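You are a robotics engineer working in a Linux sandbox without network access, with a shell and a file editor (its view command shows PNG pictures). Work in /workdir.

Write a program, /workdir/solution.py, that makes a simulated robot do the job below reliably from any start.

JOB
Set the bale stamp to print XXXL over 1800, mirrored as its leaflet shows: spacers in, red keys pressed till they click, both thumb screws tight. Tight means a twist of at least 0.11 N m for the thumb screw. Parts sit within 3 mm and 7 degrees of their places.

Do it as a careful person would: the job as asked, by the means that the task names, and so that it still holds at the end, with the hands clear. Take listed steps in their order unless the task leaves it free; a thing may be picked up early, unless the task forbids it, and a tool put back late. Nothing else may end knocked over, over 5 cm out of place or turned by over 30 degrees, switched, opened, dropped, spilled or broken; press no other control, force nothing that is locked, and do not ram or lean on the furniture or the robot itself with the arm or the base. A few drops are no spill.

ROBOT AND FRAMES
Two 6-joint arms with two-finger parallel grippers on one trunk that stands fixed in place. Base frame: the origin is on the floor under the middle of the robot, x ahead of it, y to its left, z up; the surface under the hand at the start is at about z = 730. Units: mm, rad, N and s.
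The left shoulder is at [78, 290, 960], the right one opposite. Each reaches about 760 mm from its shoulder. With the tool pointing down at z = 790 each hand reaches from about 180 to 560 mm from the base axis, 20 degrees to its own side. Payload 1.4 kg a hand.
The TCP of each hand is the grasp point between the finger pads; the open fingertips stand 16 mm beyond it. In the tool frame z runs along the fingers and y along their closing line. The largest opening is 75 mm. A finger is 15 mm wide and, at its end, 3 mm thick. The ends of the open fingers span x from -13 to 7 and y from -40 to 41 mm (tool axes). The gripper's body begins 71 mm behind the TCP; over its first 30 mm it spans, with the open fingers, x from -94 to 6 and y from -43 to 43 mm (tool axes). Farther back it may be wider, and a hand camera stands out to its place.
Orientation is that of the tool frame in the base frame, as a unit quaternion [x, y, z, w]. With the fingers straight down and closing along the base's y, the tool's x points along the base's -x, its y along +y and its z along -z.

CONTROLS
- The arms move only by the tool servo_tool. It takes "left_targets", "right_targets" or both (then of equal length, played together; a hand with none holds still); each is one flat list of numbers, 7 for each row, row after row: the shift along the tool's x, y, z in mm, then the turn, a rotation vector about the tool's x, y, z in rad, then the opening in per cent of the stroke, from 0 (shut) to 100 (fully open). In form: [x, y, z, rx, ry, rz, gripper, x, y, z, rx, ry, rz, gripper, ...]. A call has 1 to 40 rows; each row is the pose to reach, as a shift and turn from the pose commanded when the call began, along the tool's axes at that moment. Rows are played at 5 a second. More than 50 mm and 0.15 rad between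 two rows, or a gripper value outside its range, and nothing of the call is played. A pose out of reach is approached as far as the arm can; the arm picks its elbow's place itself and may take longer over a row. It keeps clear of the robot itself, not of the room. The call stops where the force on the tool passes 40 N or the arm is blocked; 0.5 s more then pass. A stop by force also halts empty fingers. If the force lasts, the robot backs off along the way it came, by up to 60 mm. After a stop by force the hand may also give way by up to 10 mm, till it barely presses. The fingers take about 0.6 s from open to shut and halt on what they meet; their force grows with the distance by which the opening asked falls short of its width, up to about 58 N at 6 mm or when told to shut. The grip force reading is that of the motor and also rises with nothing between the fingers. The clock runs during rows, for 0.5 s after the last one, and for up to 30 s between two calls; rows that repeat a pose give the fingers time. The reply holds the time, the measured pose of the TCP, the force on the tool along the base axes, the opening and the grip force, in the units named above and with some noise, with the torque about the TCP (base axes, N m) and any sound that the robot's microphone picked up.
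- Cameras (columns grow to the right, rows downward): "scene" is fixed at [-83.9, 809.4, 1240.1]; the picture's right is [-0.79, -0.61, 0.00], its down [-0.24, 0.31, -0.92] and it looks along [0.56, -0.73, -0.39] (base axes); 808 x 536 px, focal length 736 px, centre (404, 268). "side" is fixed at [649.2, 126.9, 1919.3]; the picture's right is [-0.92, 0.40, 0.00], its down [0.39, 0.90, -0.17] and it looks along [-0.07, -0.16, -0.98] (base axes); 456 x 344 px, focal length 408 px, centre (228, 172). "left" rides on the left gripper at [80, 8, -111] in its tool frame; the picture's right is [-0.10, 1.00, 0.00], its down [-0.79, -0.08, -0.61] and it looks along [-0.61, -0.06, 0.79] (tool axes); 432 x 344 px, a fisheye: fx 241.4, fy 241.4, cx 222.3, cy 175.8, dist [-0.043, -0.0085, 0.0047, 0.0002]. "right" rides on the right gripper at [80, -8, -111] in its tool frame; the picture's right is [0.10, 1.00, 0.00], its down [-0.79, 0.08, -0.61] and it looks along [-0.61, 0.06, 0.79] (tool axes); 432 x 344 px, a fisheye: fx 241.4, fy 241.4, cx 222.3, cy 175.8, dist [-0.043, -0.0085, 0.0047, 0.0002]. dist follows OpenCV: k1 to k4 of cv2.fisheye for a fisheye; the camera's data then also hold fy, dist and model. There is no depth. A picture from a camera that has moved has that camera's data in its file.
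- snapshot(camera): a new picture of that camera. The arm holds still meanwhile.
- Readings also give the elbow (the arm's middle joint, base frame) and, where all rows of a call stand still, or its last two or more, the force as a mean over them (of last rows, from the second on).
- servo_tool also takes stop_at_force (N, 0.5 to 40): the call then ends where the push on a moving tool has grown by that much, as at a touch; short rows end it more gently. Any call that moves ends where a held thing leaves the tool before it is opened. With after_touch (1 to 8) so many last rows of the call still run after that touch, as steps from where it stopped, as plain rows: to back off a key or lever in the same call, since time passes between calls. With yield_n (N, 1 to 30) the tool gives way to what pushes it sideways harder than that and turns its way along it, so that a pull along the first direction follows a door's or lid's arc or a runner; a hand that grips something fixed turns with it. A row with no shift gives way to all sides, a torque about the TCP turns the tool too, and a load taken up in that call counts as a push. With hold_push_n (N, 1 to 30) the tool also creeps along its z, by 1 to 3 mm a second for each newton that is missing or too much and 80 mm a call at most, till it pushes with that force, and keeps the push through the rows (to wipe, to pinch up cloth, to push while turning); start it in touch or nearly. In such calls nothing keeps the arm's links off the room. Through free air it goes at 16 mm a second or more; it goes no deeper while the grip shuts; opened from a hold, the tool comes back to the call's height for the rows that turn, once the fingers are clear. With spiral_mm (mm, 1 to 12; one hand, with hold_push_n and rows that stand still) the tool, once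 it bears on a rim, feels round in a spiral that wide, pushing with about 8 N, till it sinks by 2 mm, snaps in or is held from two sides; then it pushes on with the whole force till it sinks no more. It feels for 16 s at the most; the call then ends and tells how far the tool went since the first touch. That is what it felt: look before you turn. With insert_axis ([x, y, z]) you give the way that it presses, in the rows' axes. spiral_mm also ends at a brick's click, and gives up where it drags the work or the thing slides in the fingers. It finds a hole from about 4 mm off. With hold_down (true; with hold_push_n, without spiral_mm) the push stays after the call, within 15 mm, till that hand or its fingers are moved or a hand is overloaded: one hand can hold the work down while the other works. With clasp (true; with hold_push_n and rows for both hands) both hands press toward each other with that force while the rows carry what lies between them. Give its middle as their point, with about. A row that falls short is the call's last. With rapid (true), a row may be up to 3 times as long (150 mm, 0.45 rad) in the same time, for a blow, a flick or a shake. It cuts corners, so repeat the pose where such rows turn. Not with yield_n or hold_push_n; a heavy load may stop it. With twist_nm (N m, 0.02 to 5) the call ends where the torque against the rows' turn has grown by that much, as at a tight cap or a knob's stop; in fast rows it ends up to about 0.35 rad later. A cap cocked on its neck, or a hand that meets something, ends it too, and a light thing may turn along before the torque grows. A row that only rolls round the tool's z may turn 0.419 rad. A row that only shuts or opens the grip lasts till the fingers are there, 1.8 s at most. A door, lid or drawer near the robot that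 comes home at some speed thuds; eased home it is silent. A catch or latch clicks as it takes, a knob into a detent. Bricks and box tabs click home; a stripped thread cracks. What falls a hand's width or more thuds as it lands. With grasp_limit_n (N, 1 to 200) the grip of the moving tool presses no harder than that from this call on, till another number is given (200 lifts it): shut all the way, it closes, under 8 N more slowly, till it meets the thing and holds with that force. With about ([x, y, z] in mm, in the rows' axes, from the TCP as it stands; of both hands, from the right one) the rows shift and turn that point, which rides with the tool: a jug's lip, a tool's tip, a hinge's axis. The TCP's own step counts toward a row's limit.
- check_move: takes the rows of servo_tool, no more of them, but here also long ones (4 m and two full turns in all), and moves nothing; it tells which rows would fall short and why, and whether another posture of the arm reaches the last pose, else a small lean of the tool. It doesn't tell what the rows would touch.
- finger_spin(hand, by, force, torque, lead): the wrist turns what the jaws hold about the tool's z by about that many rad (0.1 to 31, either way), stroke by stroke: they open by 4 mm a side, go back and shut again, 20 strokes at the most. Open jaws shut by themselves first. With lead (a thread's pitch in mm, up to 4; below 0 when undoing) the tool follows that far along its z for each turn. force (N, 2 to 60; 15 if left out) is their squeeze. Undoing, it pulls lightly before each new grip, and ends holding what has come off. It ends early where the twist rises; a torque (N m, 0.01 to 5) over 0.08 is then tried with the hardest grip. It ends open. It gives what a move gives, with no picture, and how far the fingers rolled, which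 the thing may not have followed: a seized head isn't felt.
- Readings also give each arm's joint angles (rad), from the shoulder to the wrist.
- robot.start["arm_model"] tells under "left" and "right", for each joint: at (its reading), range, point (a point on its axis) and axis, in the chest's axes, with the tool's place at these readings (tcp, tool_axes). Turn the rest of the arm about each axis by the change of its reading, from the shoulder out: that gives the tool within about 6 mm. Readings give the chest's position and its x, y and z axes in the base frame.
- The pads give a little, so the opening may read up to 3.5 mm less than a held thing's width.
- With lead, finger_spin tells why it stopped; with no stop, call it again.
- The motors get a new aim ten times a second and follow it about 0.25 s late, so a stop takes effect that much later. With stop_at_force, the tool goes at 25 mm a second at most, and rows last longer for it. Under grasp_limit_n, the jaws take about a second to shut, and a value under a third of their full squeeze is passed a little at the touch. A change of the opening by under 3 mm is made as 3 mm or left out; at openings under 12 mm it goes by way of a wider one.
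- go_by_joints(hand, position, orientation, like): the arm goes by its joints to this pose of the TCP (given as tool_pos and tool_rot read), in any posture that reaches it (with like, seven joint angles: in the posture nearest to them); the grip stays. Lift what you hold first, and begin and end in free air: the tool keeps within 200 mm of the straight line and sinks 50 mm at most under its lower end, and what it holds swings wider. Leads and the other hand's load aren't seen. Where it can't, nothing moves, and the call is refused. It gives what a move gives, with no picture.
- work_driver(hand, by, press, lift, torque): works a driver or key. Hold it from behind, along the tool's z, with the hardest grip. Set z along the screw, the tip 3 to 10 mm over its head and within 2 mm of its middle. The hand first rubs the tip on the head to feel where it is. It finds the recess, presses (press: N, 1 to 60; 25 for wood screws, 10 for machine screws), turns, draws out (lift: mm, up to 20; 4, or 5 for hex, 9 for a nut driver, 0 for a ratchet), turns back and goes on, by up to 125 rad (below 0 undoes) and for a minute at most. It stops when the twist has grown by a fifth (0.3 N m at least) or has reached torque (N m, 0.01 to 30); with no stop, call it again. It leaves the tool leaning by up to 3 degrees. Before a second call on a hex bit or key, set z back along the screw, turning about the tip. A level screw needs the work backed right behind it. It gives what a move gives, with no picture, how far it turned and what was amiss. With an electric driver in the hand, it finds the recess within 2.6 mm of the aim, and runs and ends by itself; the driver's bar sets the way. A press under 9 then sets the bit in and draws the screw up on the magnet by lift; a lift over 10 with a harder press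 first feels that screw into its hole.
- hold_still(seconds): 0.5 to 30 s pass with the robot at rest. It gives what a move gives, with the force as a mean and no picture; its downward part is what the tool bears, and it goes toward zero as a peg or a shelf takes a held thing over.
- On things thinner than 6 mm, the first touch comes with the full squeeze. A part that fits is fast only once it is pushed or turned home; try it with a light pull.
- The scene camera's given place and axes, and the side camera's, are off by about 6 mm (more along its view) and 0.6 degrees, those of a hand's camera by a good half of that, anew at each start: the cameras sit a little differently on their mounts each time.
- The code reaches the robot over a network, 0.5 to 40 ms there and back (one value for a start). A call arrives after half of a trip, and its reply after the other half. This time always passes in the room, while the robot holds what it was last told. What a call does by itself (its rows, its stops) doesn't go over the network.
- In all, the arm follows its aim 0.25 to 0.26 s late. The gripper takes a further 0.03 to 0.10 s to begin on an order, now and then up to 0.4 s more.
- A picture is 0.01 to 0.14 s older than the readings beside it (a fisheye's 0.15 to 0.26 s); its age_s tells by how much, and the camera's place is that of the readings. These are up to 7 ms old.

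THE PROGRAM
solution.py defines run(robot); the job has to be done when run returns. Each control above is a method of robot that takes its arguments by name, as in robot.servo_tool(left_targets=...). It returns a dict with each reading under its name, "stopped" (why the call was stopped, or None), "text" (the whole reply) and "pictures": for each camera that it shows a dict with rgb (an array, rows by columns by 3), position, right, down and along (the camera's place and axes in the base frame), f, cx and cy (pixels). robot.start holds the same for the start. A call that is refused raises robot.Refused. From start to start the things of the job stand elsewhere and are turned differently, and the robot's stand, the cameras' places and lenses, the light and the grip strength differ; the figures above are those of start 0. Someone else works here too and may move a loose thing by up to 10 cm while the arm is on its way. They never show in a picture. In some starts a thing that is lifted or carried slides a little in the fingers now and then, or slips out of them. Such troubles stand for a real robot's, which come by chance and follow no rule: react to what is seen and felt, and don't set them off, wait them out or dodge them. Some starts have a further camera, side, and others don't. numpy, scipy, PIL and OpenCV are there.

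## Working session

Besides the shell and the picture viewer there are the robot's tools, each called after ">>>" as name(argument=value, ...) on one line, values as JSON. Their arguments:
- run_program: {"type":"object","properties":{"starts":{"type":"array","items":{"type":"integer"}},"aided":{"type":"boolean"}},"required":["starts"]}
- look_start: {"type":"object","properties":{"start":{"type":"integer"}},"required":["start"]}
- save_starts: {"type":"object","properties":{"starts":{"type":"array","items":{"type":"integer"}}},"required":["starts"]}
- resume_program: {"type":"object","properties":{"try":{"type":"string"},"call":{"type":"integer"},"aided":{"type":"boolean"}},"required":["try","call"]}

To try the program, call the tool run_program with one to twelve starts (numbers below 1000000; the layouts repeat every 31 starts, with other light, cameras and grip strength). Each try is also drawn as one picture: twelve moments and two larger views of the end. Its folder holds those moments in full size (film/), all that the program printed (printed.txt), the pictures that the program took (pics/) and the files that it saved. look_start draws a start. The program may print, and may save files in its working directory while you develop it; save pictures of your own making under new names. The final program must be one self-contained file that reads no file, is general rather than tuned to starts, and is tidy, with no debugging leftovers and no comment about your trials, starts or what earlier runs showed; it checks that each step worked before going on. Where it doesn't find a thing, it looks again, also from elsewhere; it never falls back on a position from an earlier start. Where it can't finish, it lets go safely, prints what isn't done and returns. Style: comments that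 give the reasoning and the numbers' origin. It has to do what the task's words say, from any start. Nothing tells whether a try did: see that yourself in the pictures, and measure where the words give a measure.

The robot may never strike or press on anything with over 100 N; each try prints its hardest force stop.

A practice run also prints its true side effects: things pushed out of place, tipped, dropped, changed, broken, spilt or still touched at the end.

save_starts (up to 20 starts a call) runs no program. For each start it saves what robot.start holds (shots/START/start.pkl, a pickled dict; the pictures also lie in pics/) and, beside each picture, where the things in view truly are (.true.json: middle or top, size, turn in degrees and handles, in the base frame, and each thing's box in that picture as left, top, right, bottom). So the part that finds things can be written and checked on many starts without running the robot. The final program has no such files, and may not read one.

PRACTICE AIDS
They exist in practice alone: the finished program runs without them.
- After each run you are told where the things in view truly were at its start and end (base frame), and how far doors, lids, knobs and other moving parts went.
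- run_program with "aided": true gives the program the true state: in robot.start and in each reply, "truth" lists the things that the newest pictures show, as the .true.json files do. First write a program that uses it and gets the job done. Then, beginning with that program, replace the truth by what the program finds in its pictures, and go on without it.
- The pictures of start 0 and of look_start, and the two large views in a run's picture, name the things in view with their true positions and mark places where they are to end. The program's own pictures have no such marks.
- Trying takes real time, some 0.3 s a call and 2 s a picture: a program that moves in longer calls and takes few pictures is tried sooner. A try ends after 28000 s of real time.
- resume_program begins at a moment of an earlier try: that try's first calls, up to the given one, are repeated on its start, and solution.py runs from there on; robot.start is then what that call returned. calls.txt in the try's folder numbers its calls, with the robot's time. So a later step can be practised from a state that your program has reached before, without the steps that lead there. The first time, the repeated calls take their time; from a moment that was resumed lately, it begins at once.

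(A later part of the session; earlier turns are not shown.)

```bash
cd /workdir; cat src/h_bench.py src/f_arm.py
```

```text
# ======================================================================================
# Looking and getting about
# ======================================================================================

HEADINGS = np.arange(24) * 15 * DEG
TRAVEL_Z = 75.0  # a carried part then passes 10 mm over a screw that stands in the holder
# What there is to find: ten types (two are spares) and the screws' two wooden stands, and two
# each of spacers, keys and screws.
STOCK = {"wood": 12, "slate": 2, "red": 2, "brass": 2}
BYSTANDERS = ("7", "M", "stand")  # no part of the job; they stay where they are
CONVINCING = 0.45  # true parts rate 0.5 to 0.75; pieces of other things rate less
GLIMPSED = 0.38  # the same for a single view, in which the fingers may hide some edges
BEYOND_DOUBT = 0.6  # a find that rates less gets a closer look
HOLDER_FOUND = 0.32  # a true fit matches over 0.37 of the holder's edges, a false one under 0.26


class Bench:
    """The robot's two arms and all that they have seen."""

    def __init__(self, robot, board):
        self.robot, self.board = robot, board
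        self.arms = [Arm(robot, hand, board) for hand in SIDE]
        self.arms[1].other, self.arms[0].other = self.arms
        self.holder, self.parts, self.working = None, [], None
        self.fixed = HeightMap().add(*BOARD_BOX)
        self.pictures = 0
        self.tours = 0
        self.stale = True  # whether things may lie otherwise than self.parts says
        self.suspects = []  # places where a part was not as it had seemed

    # ---- What is in the way ----

    def lying(self, *without):
        return [part for part in self.parts
                if part not in without and all(part is not arm.part for arm in self.arms)]

    def slab(self, *wanted):
        """The slab's box, with 10 mm to spare unless the fingers need that room for a wanted part."""
        left, right = (arm.true_root for arm in self.arms)
        x, y, _ = left - right
        T = pose((left + right) / 2, rz(np.arctan2(-x, y))) @ SLAB[0]
        room = min((apply(inv(T), part.place)[0] - SLAB[1][0] / 2 - 20 for part in wanted), default=10)
        return T, SLAB[1] + np.clip(room, 0, 10) * np.array([2, 0, 0])

    def boxes(self, *without, holder=True):
        """Boxes around all that can hide a part or be in a hand's way."""
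        boxes = [BOARD_BOX, self.slab(*without)] + [part.box for part in self.lying(*without)]
        return boxes + (holder_boxes(self.holder) if holder and self.holder is not None else [])

    def obstacles(self, *without, holder=True):
        heights = self.fixed.copy()
        for box in self.boxes(*without, holder=holder):
            heights.add(*box)
        return heights

    def bare_heights(self):
        return functools.reduce(lambda heights, box: heights.add(*box), self.boxes(), HeightMap())

    # ---- Getting about ----

    def way(self, arm, T):
        """Joint readings for a way up, across and down to T, as low as is clear of things."""
        if not arm.exact:
            if arm.tool[2, 3] < TRAVEL_Z - 10:
                arm.move(raised(arm.tool, TRAVEL_Z - arm.tool[2, 3]))
            arm.synchronise()
        start, points, heights = arm.tool, hand_points(arm.hand, arm.opening, 6), self.obstacles()
        if arm.part:
            points = np.vstack([points, apply(arm.held, CORNERS * (arm.part.shape.size + 6))])
        for level in TRAVEL_Z + np.array([0, 35, 70, 105]):
            A, B = (raised(P, max(level - P[2, 3], 0)) for P in (start, T))
            across = arm.swing(A, B)
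            if heights.headroom(np.array([arm.tool_at(q) for q in across]), points).min() > 0:
                break
        return arm.line(start, A, 15) + across + (arm.line(B, T) if B[2, 3] > T[2, 3] else [])

    def park(self, arm):
        """Takes the hand up and out to its own side."""
        arm.local = np.eye(4)
        arm.play(self.way(arm, inv(self.board) @ tool_pose([340, -380 * SIDE[arm.hand], 900], 0)))

    def go(self, arm, T, **options):
        """Takes the tool to a pose in free air, with the other arm out of its way."""
        if self.working is not arm:
            self.park(arm.other)
            self.working = arm
        arm.local = np.eye(4)
        for attempt in range(3):
            if attempt == 2:
                self.park(arm)  # from there the way is another one
            if norm(arm.land(T, way=self.way(arm, raised(T, 12)), **options)) < 8 and arm.exact:
                return
        raise Trouble(f"the {arm.hand} hand did not get to its place")

    # ---- Looking ----

    def locate(self, view, holder_mm):
        """Finds where the view was taken from and where it shows the holder."""
        view.C, spread = view.arm.expected_camera(view.q)
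        holder = fit_camera(view, spread, self.holder, holder_mm, self.boxes(holder=False))
        view.arm.learn(view)
        if view.holder_share > HOLDER_FOUND:
            self.put_holder(holder)
        if holder is not None:
            # The holder's metal has the hue of slate; against it, only darkness tells.
            metal = np.any([view.outline(apply(T, CORNERS * size)) for T, size in holder_boxes(self.holder)], 0)
            view.materials["slate"] = np.minimum(view.materials["slate"],
                                                 1 - grown(metal, 2) * ramp(view.grey, 100, 135))

    def put_holder(self, holder):
        for part in self.parts:
            if part.seat is not None:
                part.T = holder @ inv(self.holder) @ part.T
        self.holder = holder

    def look(self, arm, holder_mm=2.0):
        """A located view from the arm's camera. Notes if a loose part is gone from its place."""
        view = View(self.robot.snapshot(camera=arm.hand)["pictures"][arm.hand])
        view.arm, view.q, view.opening, view.number = arm, arm.q, arm.width, self.pictures
        self.pictures += 1
        view.free &= ~grown(gripper_mask(view, arm.mount(), arm.width), 2 if arm.sightings else 9)
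        beside_fingers = view.free
        if arm.part:
            view.free = view.free & ~grown(view.outline(apply(arm.held, arm.part.shape.corners), arm.mount()), 4)
        self.locate(view, holder_mm)
        for part in self.lying():
            inside = apply(part.T, part.shape.corners[:24] * 0.6)
            if (part.seat is None and norm(view.C[:3, 3] - part.place) < 350
                    and view.sees(inside, self.boxes(part)).all()):
                own, bare, glare = (sample(image, view.project(inside)).mean() for image in (
                    view.materials[part.shape.material], view.materials["bare"], view.glare))
                self.stale |= own < 0.2 and bare - glare > 0.6
                if own < 0.2 and bare - glare > 0.6: say("gone?", part.kind, part.place, own, bare)  # DEV
        view.free = beside_fingers
        return view

    def look_from(self, arm, T):
        """A view from the pose T, or from as near to it as the arm gets."""
        with contextlib.suppress(Trouble):
            self.go(arm, T, opening=STROKE)
        return self.look(arm)

    def viewpoint(self, target, rate, distances, aside=(0.0, -0.6, 0.6), arms=None):
        """The arm and the pose that show the target clear of the fingers and rate best.

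        rate takes the camera's places, the headings and the tilts of all candidates."""
        heights, best = self.obstacles(), (-np.inf, None, None)
        turns = list(itertools.product(HEADINGS, np.array([-25, -10, 0, 12, 25, 40, 55]) * DEG))
        heading, tilt = np.array(turns).T[..., None]
        sights = np.array([unit(np.array([-0.28, a, 1])) * d for a in aside for d in distances])
        for arm in arms or [arm for arm in self.arms if not arm.part]:
            camera = arm.mount()[:3, 3]
            poses = np.repeat([[tool_pose(target, *turn)] for turn in turns], len(sights), 1)
            poses[..., :3, 3] -= np.einsum("tsij,sj->tsi", poses[..., :3, :3], camera + sights)
            eyes = poses[..., :3, :3] @ camera + poses[..., :3, 3]
            score = rate(eyes, heading, tilt) - 0.1 * (arm is not self.working)
            usable = (np.minimum(arm.ease(poses), arm.ease(raised(poses, 20))) > 0) & (poses[..., 2, 3] > 55)
            usable &= ray_box(target, eyes - target, *self.slab()) > 1
            poses, score = poses[usable], score[usable]
            score[heights.headroom(poses, hand_points(arm.hand, STROKE, 8)) < 10] = -np.inf
            if len(score) and score.max() > best[0]:
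                best = (score.max(), arm, poses[score.argmax()])
        return best[1:]

    def close_up(self, target, direction, heading=None):
        """A list with a near view of the target from about that direction; empty if there is none."""
        def rate(eyes, headings, _):
            turned = 0 if heading is None else np.abs(wrapped(headings - heading, np.pi))
            return unit(eyes - target) @ unit(direction) - norm(eyes - target, axis=-1) / 600 - 0.2 * turned

        arm, T = self.viewpoint(target, rate, (150, 175, 200, 230, 270))
        return [self.look_from(arm, T)] if arm else []

    def tour(self):
        """Views of the whole board and its margin, each spot from several sides, and from
        other sides than on the last tour."""
        views, flip = [], (-1) ** self.tours
        self.tours += 1
        for arm in sorted(self.arms, key=lambda arm: arm is not self.working):
            s, own = SIDE[arm.hand], []
            for x, y, turn in ((85, 0, 0), (85, 150, 45), (250, 150, -30), (250, 0, 60),
                               (250, -150, -45), (85, -150, 30)):
                target = np.array([s * x, y, 0.0])
                _, T = self.viewpoint(
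                    target, lambda eyes, heading, tilt: -norm(eyes - target, axis=-1) / 150
                    - np.abs(wrapped(heading - (90 + s * flip * turn) * DEG)) - 1.5 * np.abs(tilt),
                    (280, 330, 380), [0], [arm])
                if T is None:
                    continue
                own.append(self.look_from(arm, T))
                if len(arm.sightings) in (1, 5):
                    arm.fingers = match_fingers(arm.hand, own)
            views += own
        return views

    # ---- Taking stock ----

    def survey(self):
        """Finds the holder and all parts afresh; what is known of parts that stayed put is kept."""
        views = self.tour()
        holder = find_holder(views)
        if holder is None:
            raise Trouble("the holder was not found")
        self.put_holder(holder)
        # The first views were located before the arm was calibrated, so all are done again.
        for holder_mm in (4, 1):
            for view in views:
                self.locate(view, holder_mm)
        for part in [part for part in self.parts if not self.still_there(part, views)]:
            self.forget(part)
        self.map_clutter(views)
        known, visited = list(self.parts), []
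        while self.suspects:
            self.visit(self.suspects.pop(), views, visited)
        self.find_parts(views, visited)
        if any(map(self.missing, STOCK)):
            # Look again from other sides, and from close by at the likeliest spots.
            views += self.tour()
            for _, place in itertools.islice(self.unexplained(views), 2):
                self.visit(place, views, visited)
            for part in sorted(self.find_parts(views, visited), key=BY_SCORE, reverse=True):
                if self.missing(part.shape.material) and self.vacant(part.place) and not self.on_holder(part.place):
                    self.parts.append(part)
        # From afar a type may look round, but there are only two stands.
        for part in sorted((part for part in self.parts if part.kind == "stand"), key=BY_SCORE)[:-2]:
            self.parts.remove(part)
            self.parts.append(fit_blob(best_views(views, part.place, self.boxes()), TYPE_RESTS,
                                       part.place, [part.foot], self.boxes()))
        # The gap between a part and a thing beside the board shows only along the board's edge.
        for part, side in itertools.product(self.parts, (-1, 1)):
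            away = off_board(part.place)
            if away.any() and self.fixed.at(part.place + level_points(*[np.arange(-44, 45, 4)] * 2)).max() > 10:
                views += self.close_up(part.place, UP + side * np.cross(UP, unit(away)))
        self.map_clutter(views)
        self.stale = False
        for part in sorted(self.lying(*known), key=lambda part: part.place[0] * -SIDE[self.working.hand]):
            self.study(part, best_views(views, part.place, self.boxes(part)))
            if part.score < GLIMPSED:
                self.distrust(part)

    def map_clutter(self, views):
        self.fixed = clutter(views, [part.box for part in self.parts] + holder_boxes(self.holder))

    def visit(self, place, views, visited):
        """Adds a close-up of the place to the views, and says so, unless they have one already."""
        if len(visited) >= 10 or any(norm(place - spot) < 20 for spot in visited):
            return False
        visited.append(place)
        views += self.close_up(place, UP, self.tours * 50 * DEG)
        return True

    def after(self, part):
        """The blocks that follow a seated one in its row."""
        ways = [(other, (other.place - part.place) @ self.holder[:3, :3]) for other in self.parts]
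        return [other for other, (x, y, _) in ways
                if None not in (part.seat, other.seat) and not other.shape.round and x < 0 and abs(y) < 5]

    def forget(self, lost):
        """Drops a part from the list. The blocks after it in its row will have to come out."""
        for part in self.after(lost):
            part.seat = None
        self.parts.remove(lost)

    def distrust(self, part):
        """Has the next survey make out anew, from close by, what lies in the part's place."""
        self.forget(part)
        self.suspects.append(part.place)

    def missing(self, material):
        return STOCK[material] - sum(part.shape.material == material for part in self.parts)

    def on_holder(self, place):
        return min(box_distance(place * [1, 1, 0], *box) for box in holder_boxes(self.holder)) < 5

    def vacant(self, place, margin=4):
        """Whether no known part lies there; a seated one may stand a few mm short of its seat."""
        return all(box_distance(place, *part.box) > margin + 4 * (part.seat is not None) for part in self.parts)

    def unexplained(self, views):
        """Yields the material and the place of each blob that may be a missing part.

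        Clear blobs on the board come first, and the search ends when the stock is complete:
        things beyond the board's margin may look much like a part."""
        for _, material, place in find_blobs(views, self.boxes(), self.holder):
            if self.missing(material) and self.vacant(place, 2):
                yield material, place

    def find_parts(self, views, visited):
< truncated lines 289-313 >
...it is out of sight or a known part."""
        boxes = self.boxes()
        views = best_views(views, place, boxes)
        if not views:
            return None
        around = place + np.vstack([circle((0, 0, 0), radius, 12) for radius in (3, 7, 14)])
        ground = self.bare_heights().at(around)
        levels = {*np.round(ground[:24]), *[PLATE_TOP] * bool(self.on_holder(place))}
        part = fit_blob(views, RESTS[material], place, levels, boxes)
        if np.ptp(ground) > 1 or self.on_holder(place):
            leaning = fit_leaning(views, material, place, boxes, [BOARD_BOX, *holder_boxes(self.holder)[:2]])
            part = max(part, leaning, key=BY_SCORE)
        # Around a piece of some larger thing, the same material goes on. So it seems to do
        # around a spacer on the holder, but only from the sides where the metal is in shade.
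        spill = []
        for view in views:
            outline = view.outline(apply(part.T, part.shape.corners))
            rim = grown(outline, 5) & ~grown(outline, 2)
            spill.append(view.materials[material][rim].sum() / max(rim.sum(), 1))
        part.score -= 0.3 * (min(spill) if self.on_holder(place) else np.median(spill))
        if part.kind in PLAIN:
            guess_top(part)
        return part if self.vacant(part.place) else None

    def study(self, part, views):
        """Looks at a type from more sides until its sign is read, or none is left to look at."""
        boxes, level, tried = self.boxes(part), part.foot, []
        while part.kind in STAND_INS and (faces := read_sign(part, level, views, boxes)):
            away = unit(off_board(part.place))
            untried = [(correlation > 0.65, face[:3, 2] @ (away + 0.3 * UP), face)
                       for fineness, correlation, face in faces
                       if (fineness < 0.6 or correlation > 0.65) and all(face[:3, 2] @ t < 0.7 for t in tried)]
            if not untried:
                guess_sign(part, level, faces)
                return
            tried.append(max(untried, key=lambda face: face[:2])[2][:3, 2])
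            views = views + self.close_up(part.place, tried[-1] + 0.8 * UP)
            # A type that lies face down stands on its sign, and so a little higher.
            fit = max(Part(part.kind, *part.refitted(views, boxes)),
                      fit_blob(views, TYPE_RESTS, part.place, [level], boxes),
                      fit_blob(views, TYPE_RESTS[:2], part.place, [level + RELIEF], boxes), key=BY_SCORE)
            part.kind, part.T, part.score = fit.kind, fit.T, fit.score
        if part.kind == "0" and part.doubtful and part.T[2, 2] > 0.9:
            evidence = []
            while abs(sum(evidence)) < 1.4 and len(evidence) < 5:
                near = self.close_up(part.place, UP, len(evidence) * 75 * DEG)
                part.T, part.score = part.refitted(near or views, boxes, SLIDING / 2)
                evidence.append(sum(nought_upright(view, part.T) for view in near))
            say("ring", np.array(evidence))  # DEV
            part.T, part.doubtful = part.T @ pose(R=rz((sum(evidence) < 0) * np.pi / 2)), False


# ======================================================================================
# An arm, calibrated by its own camera. All poses here are true poses in the board's frame.
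# ======================================================================================

class Trouble(Exception):
    """A step that did not work out; the caller may look again and retry."""


def tool_pose(position, heading, tilt=0.0):
    """A pose with a level closing line. heading is the way that the camera looks, and tilt
    swings the fingertips from straight down toward it."""
    return pose(position, rz(heading) @ ry(np.pi - tilt))


# What may be wrong with the readings: where the arm's root is (6), the joints' zeros (6),
# how much three joints sag under the arm's weight (3) and the camera's mount (6).
ERROR_SIGMA = np.r_[20, 20, 4, 0.008, 0.02, 0.03, [0.05] * 6, 0.008, 0.006, 0.005, MOUNT_SIGMA]
SAG = np.array([0.007, 0.017, 0.008])  # rad at full leverage, the mean of several calibrations
POSE_SCATTER = np.diag([0.5, 0.5, 0.5, 0.002, 0.002, 0.002]) ** 2  # what that model leaves over

# Friction leaves each joint up to 0.01 rad short of its aim, on the side that it came from.
# So a landing first wags the wrist by more than that and then comes in slowly; the shortfall
# is then nearly the same each time (LANDING_LAG, +-0.7 mm at the tool) and is aimed off for.
WAG = np.array([0.0, 0.0, 0.0, 0.025, 0.025, 0.025])
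LANDING_LAG = np.array([0.0, -0.005, -0.001, 0.009, 0.007, 0.008])
FRICTION = np.array([0.001, 0.005, 0.003, 0.009, 0.007, 0.008])  # each joint's lag in slow motion
ROW_MM, ROW_RAD = 40.0, 0.135  # a little under what servo_tool takes between two rows


class Arm:
    def __init__(self, robot, hand, board):
        self.robot, self.hand, self.other = robot, hand, None
        self.root = inv(board) @ pose(ARM_ROOT[hand])
        self.errors, self.doubt = np.zeros(21), np.eye(21)  # in units of ERROR_SIGMA
        self.sightings, self.fingers = {}, (np.zeros(6), np.zeros((6, 6)))
        self.local = np.eye(4)  # what the last view showed beyond the model, good near that pose
        self.lag = LANDING_LAG.copy()
        self.sounds = ""
        self.failures = []  # the tool's poses in grips that did not hold
        self.read(robot.start)
        self.aim, self.exact = forward(hand, self.q), False  # the commanded pose in the base frame
        self.goal, self.lead = self.q, np.zeros(6)  # the readings wanted, and the aim beyond them
        self.opening = STROKE
        self.part, self.held = None, None  # what is in the fingers, and its pose in the tool frame

    # ---- The model of the readings' errors ----

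    def base(self, errors):
        own = nudged(np.eye(4), errors[:6] * ERROR_SIGMA[:6])
        return self.root @ own @ pose(-ARM_ROOT[self.hand])

    @property
    def true_root(self):
        return apply(self.base(self.errors), ARM_ROOT[self.hand])

    @staticmethod
    def offsets(q, errors):
        e = errors * ERROR_SIGMA
        shoulder, pitch, lean = (SAG + e[12:15]) * [np.sin(q[1]), np.sin(q[1:4].sum()), np.cos(q[4])]
        return e[6:12] + [0, shoulder, 0, pitch, lean, 0]

    def tool_at(self, q, errors=None):
        errors = self.errors if errors is None else errors
        return self.base(errors) @ forward(self.hand, q + self.offsets(q, errors))

    def mount(self, errors=None):
        return nudged(MOUNT[self.hand], (self.errors if errors is None else errors)[15:] * MOUNT_SIGMA)

    def camera_at(self, q, errors):
        return self.tool_at(q, errors) @ self.mount(errors)

    @property
    def tool(self):
        return self.local @ self.tool_at(self.q)

    def expected_camera(self, q):
        """The camera's pose by the readings q, and its covariance."""
        C = self.camera_at(q, self.errors)
        J = slopes(lambda e: gap(C, self.camera_at(q, e)), self.errors)
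        return C, J @ self.doubt @ J.T + POSE_SCATTER

    def learn(self, view):
        """Refits the errors to the located views: the first ones, which are far apart, and
        the latest ones, which are near the present work."""
        information = inv(inv(view.information + 1e-5 * inv(POSE_SCATTER)) + POSE_SCATTER)
        self.sightings[view.number] = (view.q, view.C, np.linalg.cholesky(information).T)
        sightings = list(self.sightings.values())
        del sightings[10:-14]

        def residual(e):
            return np.concatenate([W @ gap(self.camera_at(q, e), C) for q, C, W in sightings]
                                  + [self.fingers[1] @ (e[15:] - self.fingers[0])])

        if len(sightings) < 8:
            self.errors, _ = solve(residual, self.errors, 2, robust=100)
        self.errors, information = solve(residual, self.errors, 2, robust=4)
        self.doubt = inv(information + np.eye(21))
        self.local = view.C @ inv(self.camera_at(view.q, self.errors))

    def joints_for(self, T):
        """The readings at which the tool truly is at T."""
        q = inverse(self.hand, inv(self.local @ self.base(self.errors)) @ T)
        return q - self.offsets(q - self.offsets(q, self.errors), self.errors)

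    def ease(self, T):
        """How far (rad) poses keep the joints from their ends; below 0 they are out of reach.

        Within 0.3 rad of a straight elbow the arm no longer follows small steps.
        """
        T = inv(self.base(self.errors)) @ T
        q = inverse(self.hand, T)
        read = q - (self.errors * ERROR_SIGMA)[6:12]
        return np.min([np.minimum(read - JOINT_LOW, JOINT_HIGH - read).min(-1) - 0.07,
                       np.minimum(q[..., 2], read[..., 2]) - ELBOW_STRAIGHT - 0.3,
                       camera_room(self.hand, T, q) / 100], 0)

    # ---- Moving ----

    def read(self, reply):
        self.reply = reply
        self.q = np.delete(reply[f"{self.hand}_joint angles"], 2)
        self.width = reply[f"{self.hand}_gripper_width"]
        self.sounds += str(reply.get("heard") or "")

    @property
    def latched(self):
        """Whether a catch has snapped in since sounds was cleared, and not popped out again."""
        return self.sounds.rfind("snap") > self.sounds.rfind("pop")

    def synchronise(self):
        """Makes the commanded pose known exactly, as the rows count from it. In free air only."""
        aim = forward(self.hand, self.q)
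        try:
            self.read(self.robot.go_by_joints(
                hand=self.hand, position=aim[:3, 3].tolist(),
                orientation=Rotation.from_matrix(aim[:3, :3]).as_quat().tolist(),
                like=np.insert(self.q, 2, 0).tolist()))
        except self.robot.Refused:
            say("REFUSED", traceback.format_exc()[-200:])  # DEV
            return  # it is tried again before the next move
        self.aim, self.exact = aim, True

    def play(self, joints, opening=None, **options):
        """Plays rows of joint readings, with rows put in where a step is too long."""
        if opening is not None:
            self.opening = min(opening, STROKE)
        aims, last = [], inverse(self.hand, self.aim)
        for q in joints:
            step = gap(forward(self.hand, last), forward(self.hand, q))
            count = int(max(norm(step[:3]) / ROW_MM, norm(step[3:]) / ROW_RAD)) + 1
            aims += [forward(self.hand, p) for p in np.linspace(last, q, count + 1)[1:]]
            last = q
        while aims:
            rows, start = [], inv(self.aim)
            # A call ends before its turn nears pi, where a rotation vector flips.
            while aims and len(rows) < 40 and not (rows and norm(rows[-1][3:6]) > 2.8):
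                self.aim = aims.pop(0)
                rows.append(np.r_[gap(np.eye(4), start @ self.aim), 100 * self.opening / STROKE])
            self.read(self.robot.servo_tool(
                **{f"{self.hand}_targets": np.ravel(rows).tolist()}, **options))
            if self.reply["stopped"]:
                aims = []
                for arm in (self, self.other):  # a stop sets both commands to the measured poses
                    arm.read(self.reply)
                    arm.aim, arm.exact = forward(arm.hand, arm.q), False
            elif np.abs(inverse(self.hand, self.aim) - self.q).max() > 0.4:
                aims = []  # the arm has been left behind, and more rows would only wind it up
                say("left behind", self.reply["text"][-300:])  # DEV
                self.synchronise()
        if self.part and (self.width < 8 or "left the tool" in str(self.reply["stopped"])):
            self.part = None
            raise Trouble("a part slipped out of the fingers")
        return not self.reply["stopped"]

    def line(self, A, B, step=25.0):
        """Joint readings along the straight way from pose A (left out) to pose B."""
        way = gap(A, B)
        count = int(max(norm(way[:3]) / step, norm(way[3:]) / 0.12)) + 1
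        return [self.joints_for(nudged(A, way * k / count)) for k in range(1, count + 1)]

    def swing(self, A, B):
        """Joint readings from A to B, easing in and out, never lower than the straight line,
        and far enough out for the camera to pass the upper arm."""
        first, last = self.joints_for(A), self.joints_for(B)
        count = int(max(norm(gap(A, B)[:3]) / 30, np.abs(last - first).max() / 0.13)) + 1
        joints = []
        for share in np.arange(1, count + 1) / count:
            share -= 0.08 * np.sin(2 * np.pi * share)
            q = first + (last - first) * share
            here = self.local @ self.tool_at(q)
            dip = np.interp(share, (0, 1), (A[2, 3], B[2, 3])) - here[2, 3]
            crowding = max(-camera_room(self.hand, forward(self.hand, q), q), 0)
            outward = unit((here[:3, 3] - self.root[:3, 3]) * [1, 1, 0])
            here = shifted(here, max(dip, 0) * UP + 1.5 * crowding * outward)
            joints.append(self.joints_for(here) if crowding or self.ease(here) > 0 else q)
        return joints

    def move(self, T, step=25.0, **options):
        """Goes straight to T, to within the 2 or 3 mm that friction leaves."""
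        joints = self.line(self.tool, T, step)
        return self.play(joints + joints[-1:], **options)

    def land(self, T, height=12.0, way=None, free=True, **options):
        """Comes down on T from that height, to about a millimetre, after the rows of way.

        A landing in free air also teaches the lag. Returns by how much the tool is off."""
        top, low = shifted(T, height * UP), shifted(T, min(height, 12) * UP)
        wagged = pose(top[:3, 3], (self.local @ self.tool_at(self.joints_for(top) + WAG))[:3, :3])
        joints = (self.line(self.tool, top) if way is None else way)[:-1]
        joints += [self.joints_for(nudged(wagged, gap(wagged, top) * k)) for k in (0, 0, 0.5, 1)]
        joints += self.line(top, low, 8) if height > 12 else []
        joints += [self.joints_for(shifted(T, h * UP)) for h in (9, 6, 4, 2, 0, 0) if h < height]
        self.goal, self.lead = joints[-1], -self.lag
        if self.play([q + self.lead for q in joints], **options) and free:
            self.lag += 0.15 * np.clip(self.q - joints[-1], -0.015, 0.015)
        return self.tool[:3, 3] - T[:3, 3]

    def glide(self, poses, **options):
        """Goes on from a landing through closely spaced poses, aiming off for the friction."""
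        joints = []
        for q in map(self.joints_for, poses):
            self.goal, self.lead = q, np.clip(self.lead + 2 * (q - self.goal), -FRICTION, FRICTION)
            joints.append(q + self.lead)
        return self.play(joints + joints[-1:], **options)

    def relax(self):
        """Aims the joints at where they are, or the hand would spring on as the fingers open."""
        self.play([self.q] * 2)

    def grip(self, opening, rows=3, **options):
        return self.play([inverse(self.hand, self.aim)] * rows, opening, **options)
```

```bash
cd /workdir; cat src/x_dev.py; cat tb.sh lg.sh; ./mk.sh src/x_dev.py; python -m py_compile solution.py; cp -r src src_045
```

```text
import pickle,time,traceback
np.set_printoptions(precision=2,suppress=True,linewidth=200)
LOG=[];OUT=open('out.txt','w')
SH={'figure eight type':'8','figure nought type':'0','figure one type':'1','figure seven type':'7','letter l type':'L','letter m type':'M','letter x type':'X','locking key':'key','spacer block':'spacer','thumb screw':'screw'}
def say(*a):
    print(*a,file=OUT,flush=True)
    if a[0] in('TROUBLE','undone'): print(len(LOG),end=' ')
class S: calls=0
class Spy:
    def __init__(s,r): s.r=r
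    def __getattr__(s,k): return getattr(s.r,k)
    def snapshot(s,camera):
        S.calls+=1;S.last=s.r.snapshot(camera=camera);return S.last
    def go_by_joints(s,**k):
        S.calls+=1;return s.r.go_by_joints(**k)
    def servo_tool(s,**k):
        S.calls+=1;r=s.r.servo_tool(**k)
        if r['stopped'] or r.get('heard'): say('EVENT',r['time_s'],r['stopped'],r.get('heard'))
        return r
def rep(A,tag):
    r=A.reply;h=A.hand
    say(' ',tag,h[0],r['time_s'],'at',A.tool[:3,3],'F',r[h+'_contact_force'],'M',r[h+'_ft_torque'],'w',A.width)
def peek(B,A):
    r=B.robot.snapshot(camera=A.hand)
    if not r.get('truth'): return
    s=[t for t in r['truth'] if t['name']=='thumb screw'];W=pose(np.round(B.board[:3,3]/5)*5,rz(np.round(yaw_of(B.board)/(45*DEG))*45*DEG))
    if s: say('    peek',(A.tool@A.held)[:3,3],[(t['centre'],t['tilt']) for t in s if t['centre'][2]>762])
_look=Bench.look
def look(B,A,*a,**k):
    S.B=B;C=A.expected_camera(A.q)[0];v=_look(B,A,*a,**k);tag=[f.name for f in traceback.extract_stack()[:-1] if not f.name.startswith(('look','close_up'))][-1]
    LOG.append(dict(cam=A.hand,pic=S.last['pictures'][A.hand],q=A.q,width=A.width,truth=S.last.get('truth'),C=v.C,H=B.holder,tag=tag,mount=A.mount(),tool=A.tool,W=B.board,
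        held=(A.part.kind,A.held.copy()) if A.part else None,parts=[(p.kind,p.T.copy(),p.seat) for p in B.lying()],slab=[B.slab()]))
    say('  look',v.number,A.hand[0],tag,gap(C@inv(A.mount()),v.C@inv(A.mount()))[:3],'%.2f %.2f'%(v.board_share,v.holder_share),None if B.holder is None else gap(np.eye(4),B.holder)[[0,1,5]]*[1,1,1/DEG],'STALE'*int(B.stale and tag!='tour'))
    return v
Bench.look=look
_land=Arm.land
def land(A,T,height=12.0,way=None,free=True,**k):
    off=_land(A,T,height,way,free,**k);tag=[f.name for f in traceback.extract_stack()[:-1] if f.name!='go'][-1]
    if norm(off)>3: say('    land',A.hand[0],tag,'h%.0f'%height,'off',off.round(1),'lag',(1e3*(A.q-A.goal-A.lead)).round().astype(int),A.reply[A.hand+'_contact_force'],A.q)
    return off
Arm.land=land
_survey=Bench.survey
def survey(B):
    _survey(B);say('survey',' '.join('%s%s(%.0f,%.0f)%.2f'%(p.kind,'' if p.T[2,2]>.9 else '^',*p.place[:2],p.score) for p in B.parts if p.seat is None),'seated',sorted(p.seat for p in B.parts if p.seat is not None))
Bench.survey=survey
import copy,os
_step=Job.step;STATES=[]
def step(B):
    for A in B.arms: A.reply={k:v for k,v in A.reply.items() if k!='pictures'}
    STATES.append((S.calls,copy.deepcopy(B.__dict__,{id(B.robot):0,id(B.fixed):B.fixed})));say('step at call',S.calls);return _step(B)
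Job.step=step
def plain(o):
    if isinstance(o,(Arm,Part,HeightMap)): return ('@',type(o).__name__,plain(o.__dict__))
    if isinstance(o,dict): return {k:plain(v) for k,v in o.items() if k!='other'}
    if isinstance(o,list): return [plain(v) for v in o]
    return o
def revive(o,robot):
    if isinstance(o,tuple) and len(o)==3 and isinstance(o[0],str) and o[0]=='@':
        x=object.__new__(globals()[o[1]]);x.__dict__=revive(o[2],robot)
        if o[1]=='Part' and not hasattr(x,'odds'):
            x.odds=np.ones(4);x.stops=[]
            if x.kind in PLAIN and x.seat is None: guess_top(x)
        return x
    if isinstance(o,dict): return {k:robot if k=='robot' else revive(v,robot) for k,v in o.items()}
    if isinstance(o,list): return [revive(v,robot) for v in o]
    return o
def resume(run,call):
    global seek_board
    seek_board=lambda robot:0
    def init(B,robot,board=None):
        B.__dict__=revive(dict(pickle.load(open(f'/workdir/runs/{run}/states.pkl','rb')))[call],robot);S.calls=call
        B.arms[1].other,B.arms[0].other=B.arms
        if B.working: B.working=[A for A in B.arms if A.hand==B.working.hand][0]
        for A in B.arms:
            if A.part: A.part=min(B.parts,key=lambda p:norm(p.T-A.part.T))
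    Job.__init__=init
_run=run
def run(robot):
    t0=time.time()
    try: _run(Spy(robot))
    finally: pickle.dump([(c,plain(d)) for c,d in STATES],open('states.pkl','wb'));pickle.dump(LOG,open('log.pkl','wb'));print(round(time.time()-t0),round(time.process_time()))
def trace(names,z=62):
    _play=Arm.play
    def play(A,*a,**k):
        r=_play(A,*a,**k)
        if A.tool[2,3]<z and hasattr(S,'B') and A.part and A.part.kind=='key' and S.B.on_holder(A.tool[:3,3]):
            s=A.robot.snapshot(camera=A.hand);h=[t for t in s['truth'] if 'holder' in t['name']]
            if h:
                H=pose(np.array(h[0]['centre'])*[1,1,0]+[0,0,740],rz(h[0]['yaw']*DEG))
                say('   T',traceback.extract_stack()[-2].name,(inv(S.B.holder)@A.tool)[:3,3].round(1),A.reply[A.hand+'_contact_force'],A.width,[(SH[t['name']],apply(inv(H),t['centre']).round(1).tolist(),t['tilt']) for t in s['truth'] if SH.get(t['name']) in names and t['centre'][2]>754])
        return r
    Arm.play=play
def steps(n):
    global _run
    def _run(robot):
        job=Job(robot,seek_board(robot))
        for _ in range(n):
            try: job.step()
            except Trouble as t: say('TROUBLE',t);job.stale=True
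def topple(shorts):
    """sets each spacer on its side once"""
    SHAPES['flat']=block('slate',21,16);_fill=Job.fill;_set=Job.set_block;true=list(SEATS);done=set()
    def fill(B,seat):
        if seat in(8,9) and seat not in done:
            done.add(seat);p=next(p for p in B.loose() if p.kind=='spacer');p.kind='flat';p.T=p.T@pose(R=ry(np.pi/2))
            SEATS[seat]=Slot('flat',shifted(true[seat].T,[-shorts[seat-8],0,8 if shorts[seat-8]>13 else 0]))
        return _fill(B,seat)
    def set_block(B,A,goal,seat):
        p=A.part
        if p.kind!='flat': return _set(B,A,goal,seat)
        B.carry(A,raised(B.holder@goal,29));A.land(B.holder@goal@inv(A.held),25,free=False);SEATS[seat]=true[seat]
        p.kind,p.T,p.seat='spacer',B.slot(seat).T,seat;B.let_go(A,32);v=B.look(A)
        say('TOPPLED',[(t['centre'],t['tilt']) for t in LOG[-1]['truth'] if 'spacer' in t['name']]);B.check_block(p,[v])
    Job.fill=fill;Job.set_block=set_block
def until(seat):
    _undone=Job.undone
    Job.undone=lambda B:[s for s in _undone(B) if s<seat]
#!/bin/bash
# tb.sh run [lines]: what came before each trouble
grep -n -B${2:-5} TROUBLE runs/$1/out.txt | sed -E 's/ M \[[^]]*\]//; s/  +/ /g; s/\[ /[/g; s/; the commanded pose.*one//' | cut -c1-150
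#!/bin/bash
# lg.sh run from to : the log between two looks, without tours
awk -v a=$2 -v b=$3 '/^  look /{n=$2} n>=a&&n<=b' runs/$1/out.txt | grep -v ' tour \|^still\|^survey' | sed -E 's/ M \[[^]]*\]//; s/  +/ /g; s/\[ /[/g; s/(\.[0-9])[0-9]\]/\1]/g' | cut -c1-${4:-130}
```

>>> run_program(starts=[106,128,137,141,118,145], aided=true)

```text
start 106: the program ran to its end; ended at 1531 s after 584 calls; force stops 0; side effects: none; picture: runs/045_start106/film.png
truly, at the start (base frame, mm): 
truly, at the end (base frame, mm): letter x type middle [480.0, 107.0, 760.0], turned -96.0 degrees; letter x type middle [482.0, 127.0, 760.0], turned -96.0 degrees; letter x type middle [484.0, 147.0, 760.0], turned 83.0 degrees; letter l type middle [487.0, 166.0, 760.0], turned -97.0 degrees; spacer block middle [488.0, 183.0, 758.0], turned 83.0 degrees; figure one type middle [424.0, 110.0, 760.0], turned -96.0 degrees; figure eight type middle [426.0, 127.0, 760.0], turned 84.0 degrees; figure nought type middle [428.0, 147.0, 760.0], turned -96.0 degrees; figure nought type middle [430.0, 169.0, 760.0], turned -96.0 degrees; spacer block middle [433.0, 188.0, 758.0], turned 84.0 degrees; locking key middle [490.0, 198.0, 759.0], turned -97.0 degrees; locking key middle [434.0, 204.0, 759.0], turned 83.0 degrees; thumb screw middle [448.0, 68.0, 760.0], turned 159.0 degrees; thumb screw middle [466.0, 239.0, 760.0], turned 159.0 degrees; small square tray middle [320.0, -340.0, 741.0], turned -90.0 degrees; thread reel middle [367.0, -244.0, 757.0], turned 86.0 degrees
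20 Looking again, as a part has been moved.
97 Looking again, as the screw did not come to rest as it was put down.
128 The stamp is set, its keys have clicked and its screws are tight.
1425 160

start 128: the program ran to its end; ended at 2138 s after 773 calls; force stops 0; side effects: none; picture: runs/045_start128/film.png
truly, at the start (base frame, mm): letter x type middle [450.0, 322.0, 752.0], turned -51.0 degrees; letter x type middle [191.0, 372.0, 740.0], turned -17.0 degrees; letter x type middle [358.0, -32.0, 752.0], turned 132.0 degrees; letter l type middle [531.0, 136.0, 752.0], turned -66.0 degrees; spacer block middle [416.0, -254.0, 750.0], turned -139.0 degrees; figure one type middle [262.0, 222.0, 752.0], turned 86.0 degrees; figure eight type middle [196.0, 155.0, 741.0], turned -79.0 degrees; figure nought type middle [225.0, 79.0, 752.0], turned -138.0 degrees; figure nought type middle [324.0, 363.0, 752.0], turned 86.0 degrees; spacer block middle [282.0, -194.0, 750.0], turned 177.0 degrees; locking key middle [227.0, -128.0, 751.0], turned 82.0 degrees; locking key middle [363.0, -298.0, 741.0], turned -179.0 degrees; thumb screw middle [562.0, -122.0, 741.0], turned 8.0 degrees; thumb screw middle [290.0, 52.0, 751.0], turned -148.0 degrees; figure seven type middle [270.0, 176.0, 752.0], turned -85.0 degrees; letter m type middle [335.0, 114.0, 752.0], turned -95.0 degrees
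truly, at the end (base frame, mm): letter x type middle [456.0, 1.0, 760.0], turned -96.0 degrees; letter x type middle [458.0, 21.0, 760.0], turned -96.0 degrees; letter x type middle [455.0, -19.0, 760.0], turned 85.0 degrees; letter l type middle [460.0, 40.0, 760.0], turned -96.0 degrees; spacer block middle [462.0, 57.0, 758.0], turned -96.0 degrees; figure one type middle [399.0, -16.0, 760.0], turned -95.0 degrees; figure eight type middle [400.0, 1.0, 760.0], turned -95.0 degrees; figure nought type middle [404.0, 43.0, 760.0], turned 84.0 degrees; figure nought type middle [402.0, 22.0, 760.0], turned -96.0 degrees; spacer block middle [406.0, 62.0, 758.0], turned 84.0 degrees; locking key middle [463.0, 74.0, 759.0], turned 85.0 degrees; locking key middle [408.0, 79.0, 759.0], turned -96.0 degrees; thumb screw middle [423.0, -57.0, 760.0], turned 22.0 degrees; thumb screw middle [439.0, 114.0, 760.0], turned -132.0 degrees; thread reel middle [365.0, -330.0, 757.0], turned 90.0 degrees; spare label bundle middle [285.0, -328.0, 742.0], turned -84.0 degrees
49 Looking again, as no loose X was found.
181 The stamp is set, its keys have clicked and its screws are tight.
1923 250

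start 137: the program ran to its end; ended at 1570 s after 590 calls; force stops 0; side effects: none; picture: runs/045_start137/film.png
truly, at the start (base frame, mm): 
truly, at the end (base frame, mm): letter x type middle [475.0, 123.0, 760.0], turned 88.0 degrees; letter x type middle [476.0, 143.0, 760.0], turned -92.0 degrees; letter x type middle [475.0, 103.0, 760.0], turned -92.0 degrees; letter l type middle [476.0, 162.0, 760.0], turned -92.0 degrees; spacer block middle [477.0, 179.0, 758.0], turned 88.0 degrees; figure one type middle [419.0, 102.0, 760.0], turned -92.0 degrees; figure eight type middle [419.0, 119.0, 760.0], turned 88.0 degrees; figure nought type middle [420.0, 140.0, 760.0], turned -92.0 degrees; figure nought type middle [421.0, 161.0, 760.0], turned -92.0 degrees; spacer block middle [421.0, 180.0, 758.0], turned 88.0 degrees; locking key middle [478.0, 196.0, 759.0], turned -93.0 degrees; locking key middle [422.0, 198.0, 759.0], turned 88.0 degrees; thumb screw middle [445.0, 63.0, 760.0], turned -92.0 degrees; thumb screw middle [452.0, 235.0, 760.0], turned 177.0 degrees; small square tray middle [320.0, -340.0, 741.0], turned -90.0 degrees; figure seven type middle [270.0, 276.0, 752.0], turned -85.0 degrees
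54 Looking again, as the spacer does not seem to stand in its channel.
100 Looking again, as the screw did not come to rest as it was put down.
131 The stamp is set, its keys have clicked and its screws are tight.
1445 155

start 141: the program ran to its end; ended at 2048 s after 696 calls; force stops 1, the hardest at 48 N; side effects: none; picture: runs/045_start141/film.png
truly, at the start (base frame, mm): letter x type middle [531.0, 151.0, 752.0], turned -115.0 degrees; letter x type middle [390.0, 397.0, 752.0], turned -35.0 degrees; letter x type middle [369.0, 346.0, 752.0], turned 8.0 degrees; letter l type middle [318.0, 451.0, 741.0], turned 179.0 degrees; spacer block middle [192.0, 66.0, 741.0], turned -104.0 degrees; figure one type middle [235.0, 327.0, 752.0], turned 79.0 degrees; figure eight type middle [190.0, 277.0, 740.0], turned -31.0 degrees; figure nought type middle [473.0, 226.0, 752.0], turned 101.0 degrees; figure nought type middle [494.0, 374.0, 752.0], turned -42.0 degrees; spacer block middle [236.0, -142.0, 750.0], turned 42.0 degrees; locking key middle [192.0, -78.0, 741.0], turned -112.0 degrees; locking key middle [206.0, 10.0, 741.0], turned 70.0 degrees; thumb screw middle [301.0, 50.0, 751.0], turned -60.0 degrees; thumb screw middle [561.0, -26.0, 741.0], turned -178.0 degrees; figure seven type middle [270.0, 226.0, 752.0], turned -85.0 degrees; letter m type middle [335.0, 164.0, 752.0], turned -95.0 degrees
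truly, at the end (base frame, mm): letter x type middle [365.0, 413.0, 760.0], turned 166.0 degrees; letter x type middle [405.0, 403.0, 760.0], turned -15.0 degrees; letter x type middle [385.0, 409.0, 760.0], turned -14.0 degrees; letter l type middle [347.0, 418.0, 760.0], turned -14.0 degrees; spacer block middle [311.0, 369.0, 758.0], turned -14.0 degrees; figure one type middle [392.0, 349.0, 760.0], turned -14.0 degrees; figure eight type middle [374.0, 353.0, 760.0], turned -14.0 degrees; figure nought type middle [354.0, 358.0, 760.0], turned 166.0 degrees; figure nought type middle [332.0, 364.0, 760.0], turned -14.0 degrees; spacer block middle [330.0, 422.0, 758.0], turned 166.0 degrees; locking key middle [323.0, 397.0, 762.0], turned -104.0 degrees; locking key middle [315.0, 426.0, 759.0], turned 166.0 degrees; thumb screw middle [301.0, 50.0, 751.0], turned -60.0 degrees; thumb screw middle [561.0, -26.0, 741.0], turned -178.0 degrees; stamp type holder middle [393.0, 378.0, 749.0], turned -14.0 degrees; small square tray middle [320.0, -390.0, 741.0], turned -90.0 degrees
92 Looking again, as the holder is not where it was.
94 Looking again, as the key did not come to rest as it was put down.
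106 Looking again, as the holder was not found.
118 Looking again, as the holder was not found.
130 Looking again, as the holder was not found.
142 Looking again, as the holder was not found.
154 Looking again, as the holder was not found.
166 Looking again, as the holder was not found.
178 Looking again, as the holder was not found.
190 Looking again, as the holder was not found.
202 Looking again, as the holder was not found.
214 Looking again, as the holder was not found.
226 Looking again, as the holder was not found.
238 Looking again, as the holder was not found.
250 Looking again, as the holder was not found.
250 Not done: key, screw, screw.
1630 230

start 118: the program ran to its end; ended at 1510 s after 585 calls; force stops 0; side effects: none; picture: runs/045_start118/film.png
truly, at the start (base frame, mm): letter x type middle [195.0, 365.0, 740.0], turned 120.0 degrees; letter x type middle [254.0, 56.0, 752.0], turned -95.0 degrees; letter x type middle [297.0, 385.0, 752.0], turned 17.0 degrees; letter l type middle [296.0, 448.0, 739.0], turned 38.0 degrees; spacer block middle [320.0, -63.0, 750.0], turned 45.0 degrees; figure one type middle [326.0, 326.0, 752.0], turned 13.0 degrees; figure eight type middle [488.0, 246.0, 752.0], turned -16.0 degrees; figure nought type middle [497.0, 343.0, 752.0], turned -139.0 degrees; figure nought type middle [259.0, 126.0, 752.0], turned 125.0 degrees; spacer block middle [327.0, -11.0, 750.0], turned 174.0 degrees; locking key middle [300.0, 66.0, 751.0], turned -118.0 degrees; locking key middle [357.0, 59.0, 751.0], turned 50.0 degrees; thumb screw middle [531.0, 53.0, 751.0], turned 55.0 degrees; thumb screw middle [265.0, -100.0, 751.0], turned -23.0 degrees; figure seven type middle [270.0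, 226.0, 752.0], turned -85.0 degrees; blue work board middle [385.0, 100.0, 742.0], turned -90.0 degrees
truly, at the end (base frame, mm): letter x type middle [459.0, 66.0, 760.0], turned 85.0 degrees; letter x type middle [455.0, 26.0, 760.0], turned -95.0 degrees; letter x type middle [457.0, 46.0, 760.0], turned -95.0 degrees; letter l type middle [461.0, 85.0, 760.0], turned -95.0 degrees; spacer block middle [462.0, 102.0, 758.0], turned 85.0 degrees; figure one type middle [400.0, 28.0, 760.0], turned -95.0 degrees; figure eight type middle [401.0, 45.0, 760.0], turned -95.0 degrees; figure nought type middle [405.0, 87.0, 760.0], turned 85.0 degrees; figure nought type middle [403.0, 66.0, 760.0], turned 85.0 degrees; spacer block middle [406.0, 106.0, 758.0], turned 85.0 degrees; locking key middle [464.0, 118.0, 759.0], turned 85.0 degrees; locking key middle [408.0, 123.0, 759.0], turned -95.0 degrees; thumb screw middle [424.0, -13.0, 760.0], turned 54.0 degrees; thumb screw middle [440.0, 159.0, 760.0], turned 20.0 degrees; small square tray middle [320.0, -390.0, 741.0], turned -90.0 degrees; thread reel middle [365.0, -280.0, 757.0], turned 90.0 degrees
111 The stamp is set, its keys have clicked and its screws are tight.
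1461 127

start 145: the program ran to its end; ended at 2136 s after 792 calls; force stops 0; side effects: none; picture: runs/045_start145/film.png
truly, at the start (base frame, mm): letter x type middle [328.0, 230.0, 752.0], turned -94.0 degrees; letter x type middle [563.0, 340.0, 741.0], turned -178.0 degrees; letter x type middle [613.0, 188.0, 752.0], turned -168.0 degrees; letter l type middle [401.0, 202.0, 752.0], turned 140.0 degrees; spacer block middle [669.0, -37.0, 738.0], turned -119.0 degrees; figure one type middle [433.0, 131.0, 752.0], turned -139.0 degrees; figure eight type middle [441.0, 341.0, 740.0], turned -171.0 degrees; figure nought type middle [497.0, 356.0, 741.0], turned 138.0 degrees; figure nought type middle [290.0, -12.0, 742.0], turned -133.0 degrees; spacer block middle [459.0, -286.0, 750.0], turned -75.0 degrees; locking key middle [628.0, -280.0, 751.0], turned -22.0 degrees; locking key middle [678.0, -157.0, 737.0], turned -138.0 degrees; thumb screw middle [438.0, -142.0, 751.0], turned 111.0 degrees; thumb screw middle [624.0, -95.0, 751.0], turned 106.0 degrees; figure seven type middle [370.0, 126.0, 752.0], turned -85.0 degrees; letter m type middle [435.0, 64.0, 752.0], turned -95.0 degrees
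truly, at the end (base frame, mm): letter x type middle [525.0, -92.0, 760.0], turned -70.0 degrees; letter x type middle [511.0, -55.0, 760.0], turned -70.0 degrees; letter x type middle [517.0, -74.0, 760.0], turned 110.0 degrees; letter l type middle [504.0, -37.0, 760.0], turned -70.0 degrees; spacer block middle [446.0, -40.0, 758.0], turned 110.0 degrees; figure one type middle [473.0, -114.0, 760.0], turned -70.0 degrees; figure eight type middle [467.0, -98.0, 760.0], turned -70.0 degrees; figure nought type middle [460.0, -78.0, 760.0], turned 110.0 degrees; figure nought type middle [452.0, -58.0, 760.0], turned -70.0 degrees; spacer block middle [498.0, -21.0, 758.0], turned -70.0 degrees; locking key middle [493.0, -5.0, 759.0], turned 110.0 degrees; locking key middle [440.0, -24.0, 759.0], turned -70.0 degrees; thumb screw middle [453.0, 21.0, 760.0], turned -42.0 degrees; thumb screw middle [512.0, -140.0, 760.0], turned 134.0 degrees; spare label bundle middle [385.0, -378.0, 742.0], turned -84.0 degrees; thread reel middle [465.0, -380.0, 757.0], turned 90.0 degrees
76 Looking again, as the 0 could not be gripped as it was seen.
113 Looking again, as the key could not be gripped as it was seen.
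180 The stamp is set, its keys have clicked and its screws are tight.
1872 221
```

```bash
cd /workdir; ./lg.sh 045_start141 84 96 170
```

```text
 look 84 r release [-1.59 -0.65 -0.0] 0.72 0.82 [28.17 29.82 -1.2] 
put [-0.11 0.55 0. 0. -0. -0.0] 0.72
step at call 320
transfer key [175.39 -125.22 11. ] [0.97 0.25 0. ] right 1.47 False tilt -36 [140. -100. 11.4] [-0.06 -0.03 1. ]
 look 85 r take [1.1 -0.27 0.2] 0.78 0.79 [28.12 29.78 -1.1] 
refit [-0.02 -0.05 0. -0. -0. 0.0] 0.70
 shut r 936.2 at [182.77 -123.09 21.1 ] F [-0.9, -0.5, 1.2] w 12.9
 look 86 r carry [0.25 -1.45 0.5 ] 0.86 0.66 [29.7 30.19 -1.2] 
in hand [0.25 0.41 0.4]
 down r 951.3 at [148.92 -95.51 19.8] F [0.5, 0.6, 0.2] w 12.9
 look 87 r release [0.8 -0.59 0.2] 0.91 0.69 [29.64 30.05 -1.3 ] 
put [-0.66 0.49 0. 0. -0. 0. ] 0.72
step at call 333
 look 88 r over_holder [0.71 0.28 0.3] 0.85 0.53 [27.83 30.09 -1.2] 
stands 1 0.94
stands 8 0.95
stands 0 0.93
stands 0 0.93
transfer key [139.99 -99.81 10.7] [-0. -0. 1.] left 0.33 True tilt 12 [-18.99 3.15 18.7] [0. 0. 1.]
 look 89 l take [-0.06 -0.9 0.2] 0.83 0.29 [27.83 30.09 -1.2] 
refit [1.81 1.16 0. -0. 0. -0.0] 0.73
 shut l 988.2 at [140.75 -94.77 32.3] F [-0.1, -0.2, 0.1] w 20.9
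 look 90 l carry [0.01 0.05 0.3] 0.85 0.71 [28. 29.99 -1.3] 
in hand [0.75 0.48 0.6]
 in [-12.2 0.25 14.4] l 996.5 at [-35.23 3.72 54.2] F [0.0, 0.1, 0.7] w 20.9
 slid [1.9 -0.01 13.4] 3 -2.0 l 998.2 at [-21.16 3.14 53.2] F [-0.8, 1.3, 0.7] w 20.9
 down [2.23 -1.65 0.8] l 1000.5 at [-20.7 1.51 40.7 ] F [0.5, 0.9, 11.9] w 20.9
 press 24 l 1011.4 at [-26.78 -0.75 32.3] F [-2.2, -0.1, 31.3] w 20.9
EVENT 1016.5 None snap
 land r look_from h12 off [0.5 -1.1 -5.2] lag [1 10 -6 9 8 7] [1.7, 2.4, -0.6] [0.83 1.15 0.67 1.33 1.74 1.8]
 look 91 r over_holder [0.26 -1.19 -0.4] 0.86 0.00 [28. 29.99 -1.3] 
TROUBLE the holder is not where it was 
step at call 358
EVENT 1035.9 None pop, thud
 look 92 l carry [0.55 -0.02 0.4] 0.70 0.00 [28. 29.99 -1.3] STALE
in hand [-1.00 0.39 0.4]
EVENT 1038.2 stopped in row 8 (left hand): the force on the tool passed its limit at 48 N (the readings are from after the stop); the commanded pose is now the measured o
 land l put_down h25 off [-2. -0.5 26.7] lag [2 -77 -37 119 21 26] [0.4, 0.4, 5.6] [-0.26 0.34 2.19 0.66 1.38 -1.5]
 down l 1038.2 at [-285.55 -51.43 59.9] F [0.4, 0.4, 5.6] w 21.7
 look 93 l release [0.78 -0.46 0.1] 0.70 0.00 [28. 29.99 -1.3] STALE
put [-6.98 -6.42 0. 0. -0. 0.0] 0.27
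TROUBLE the key did not come to rest as it was put down 
step at call 368
 land l look_from h12 off [-0.6 -0.3 -3. ] lag [0 5 -6 13 6 10] [1.4, -0.8, 0.6] [0.26 0.92 0.83 1.29 1.72 0.8]
```

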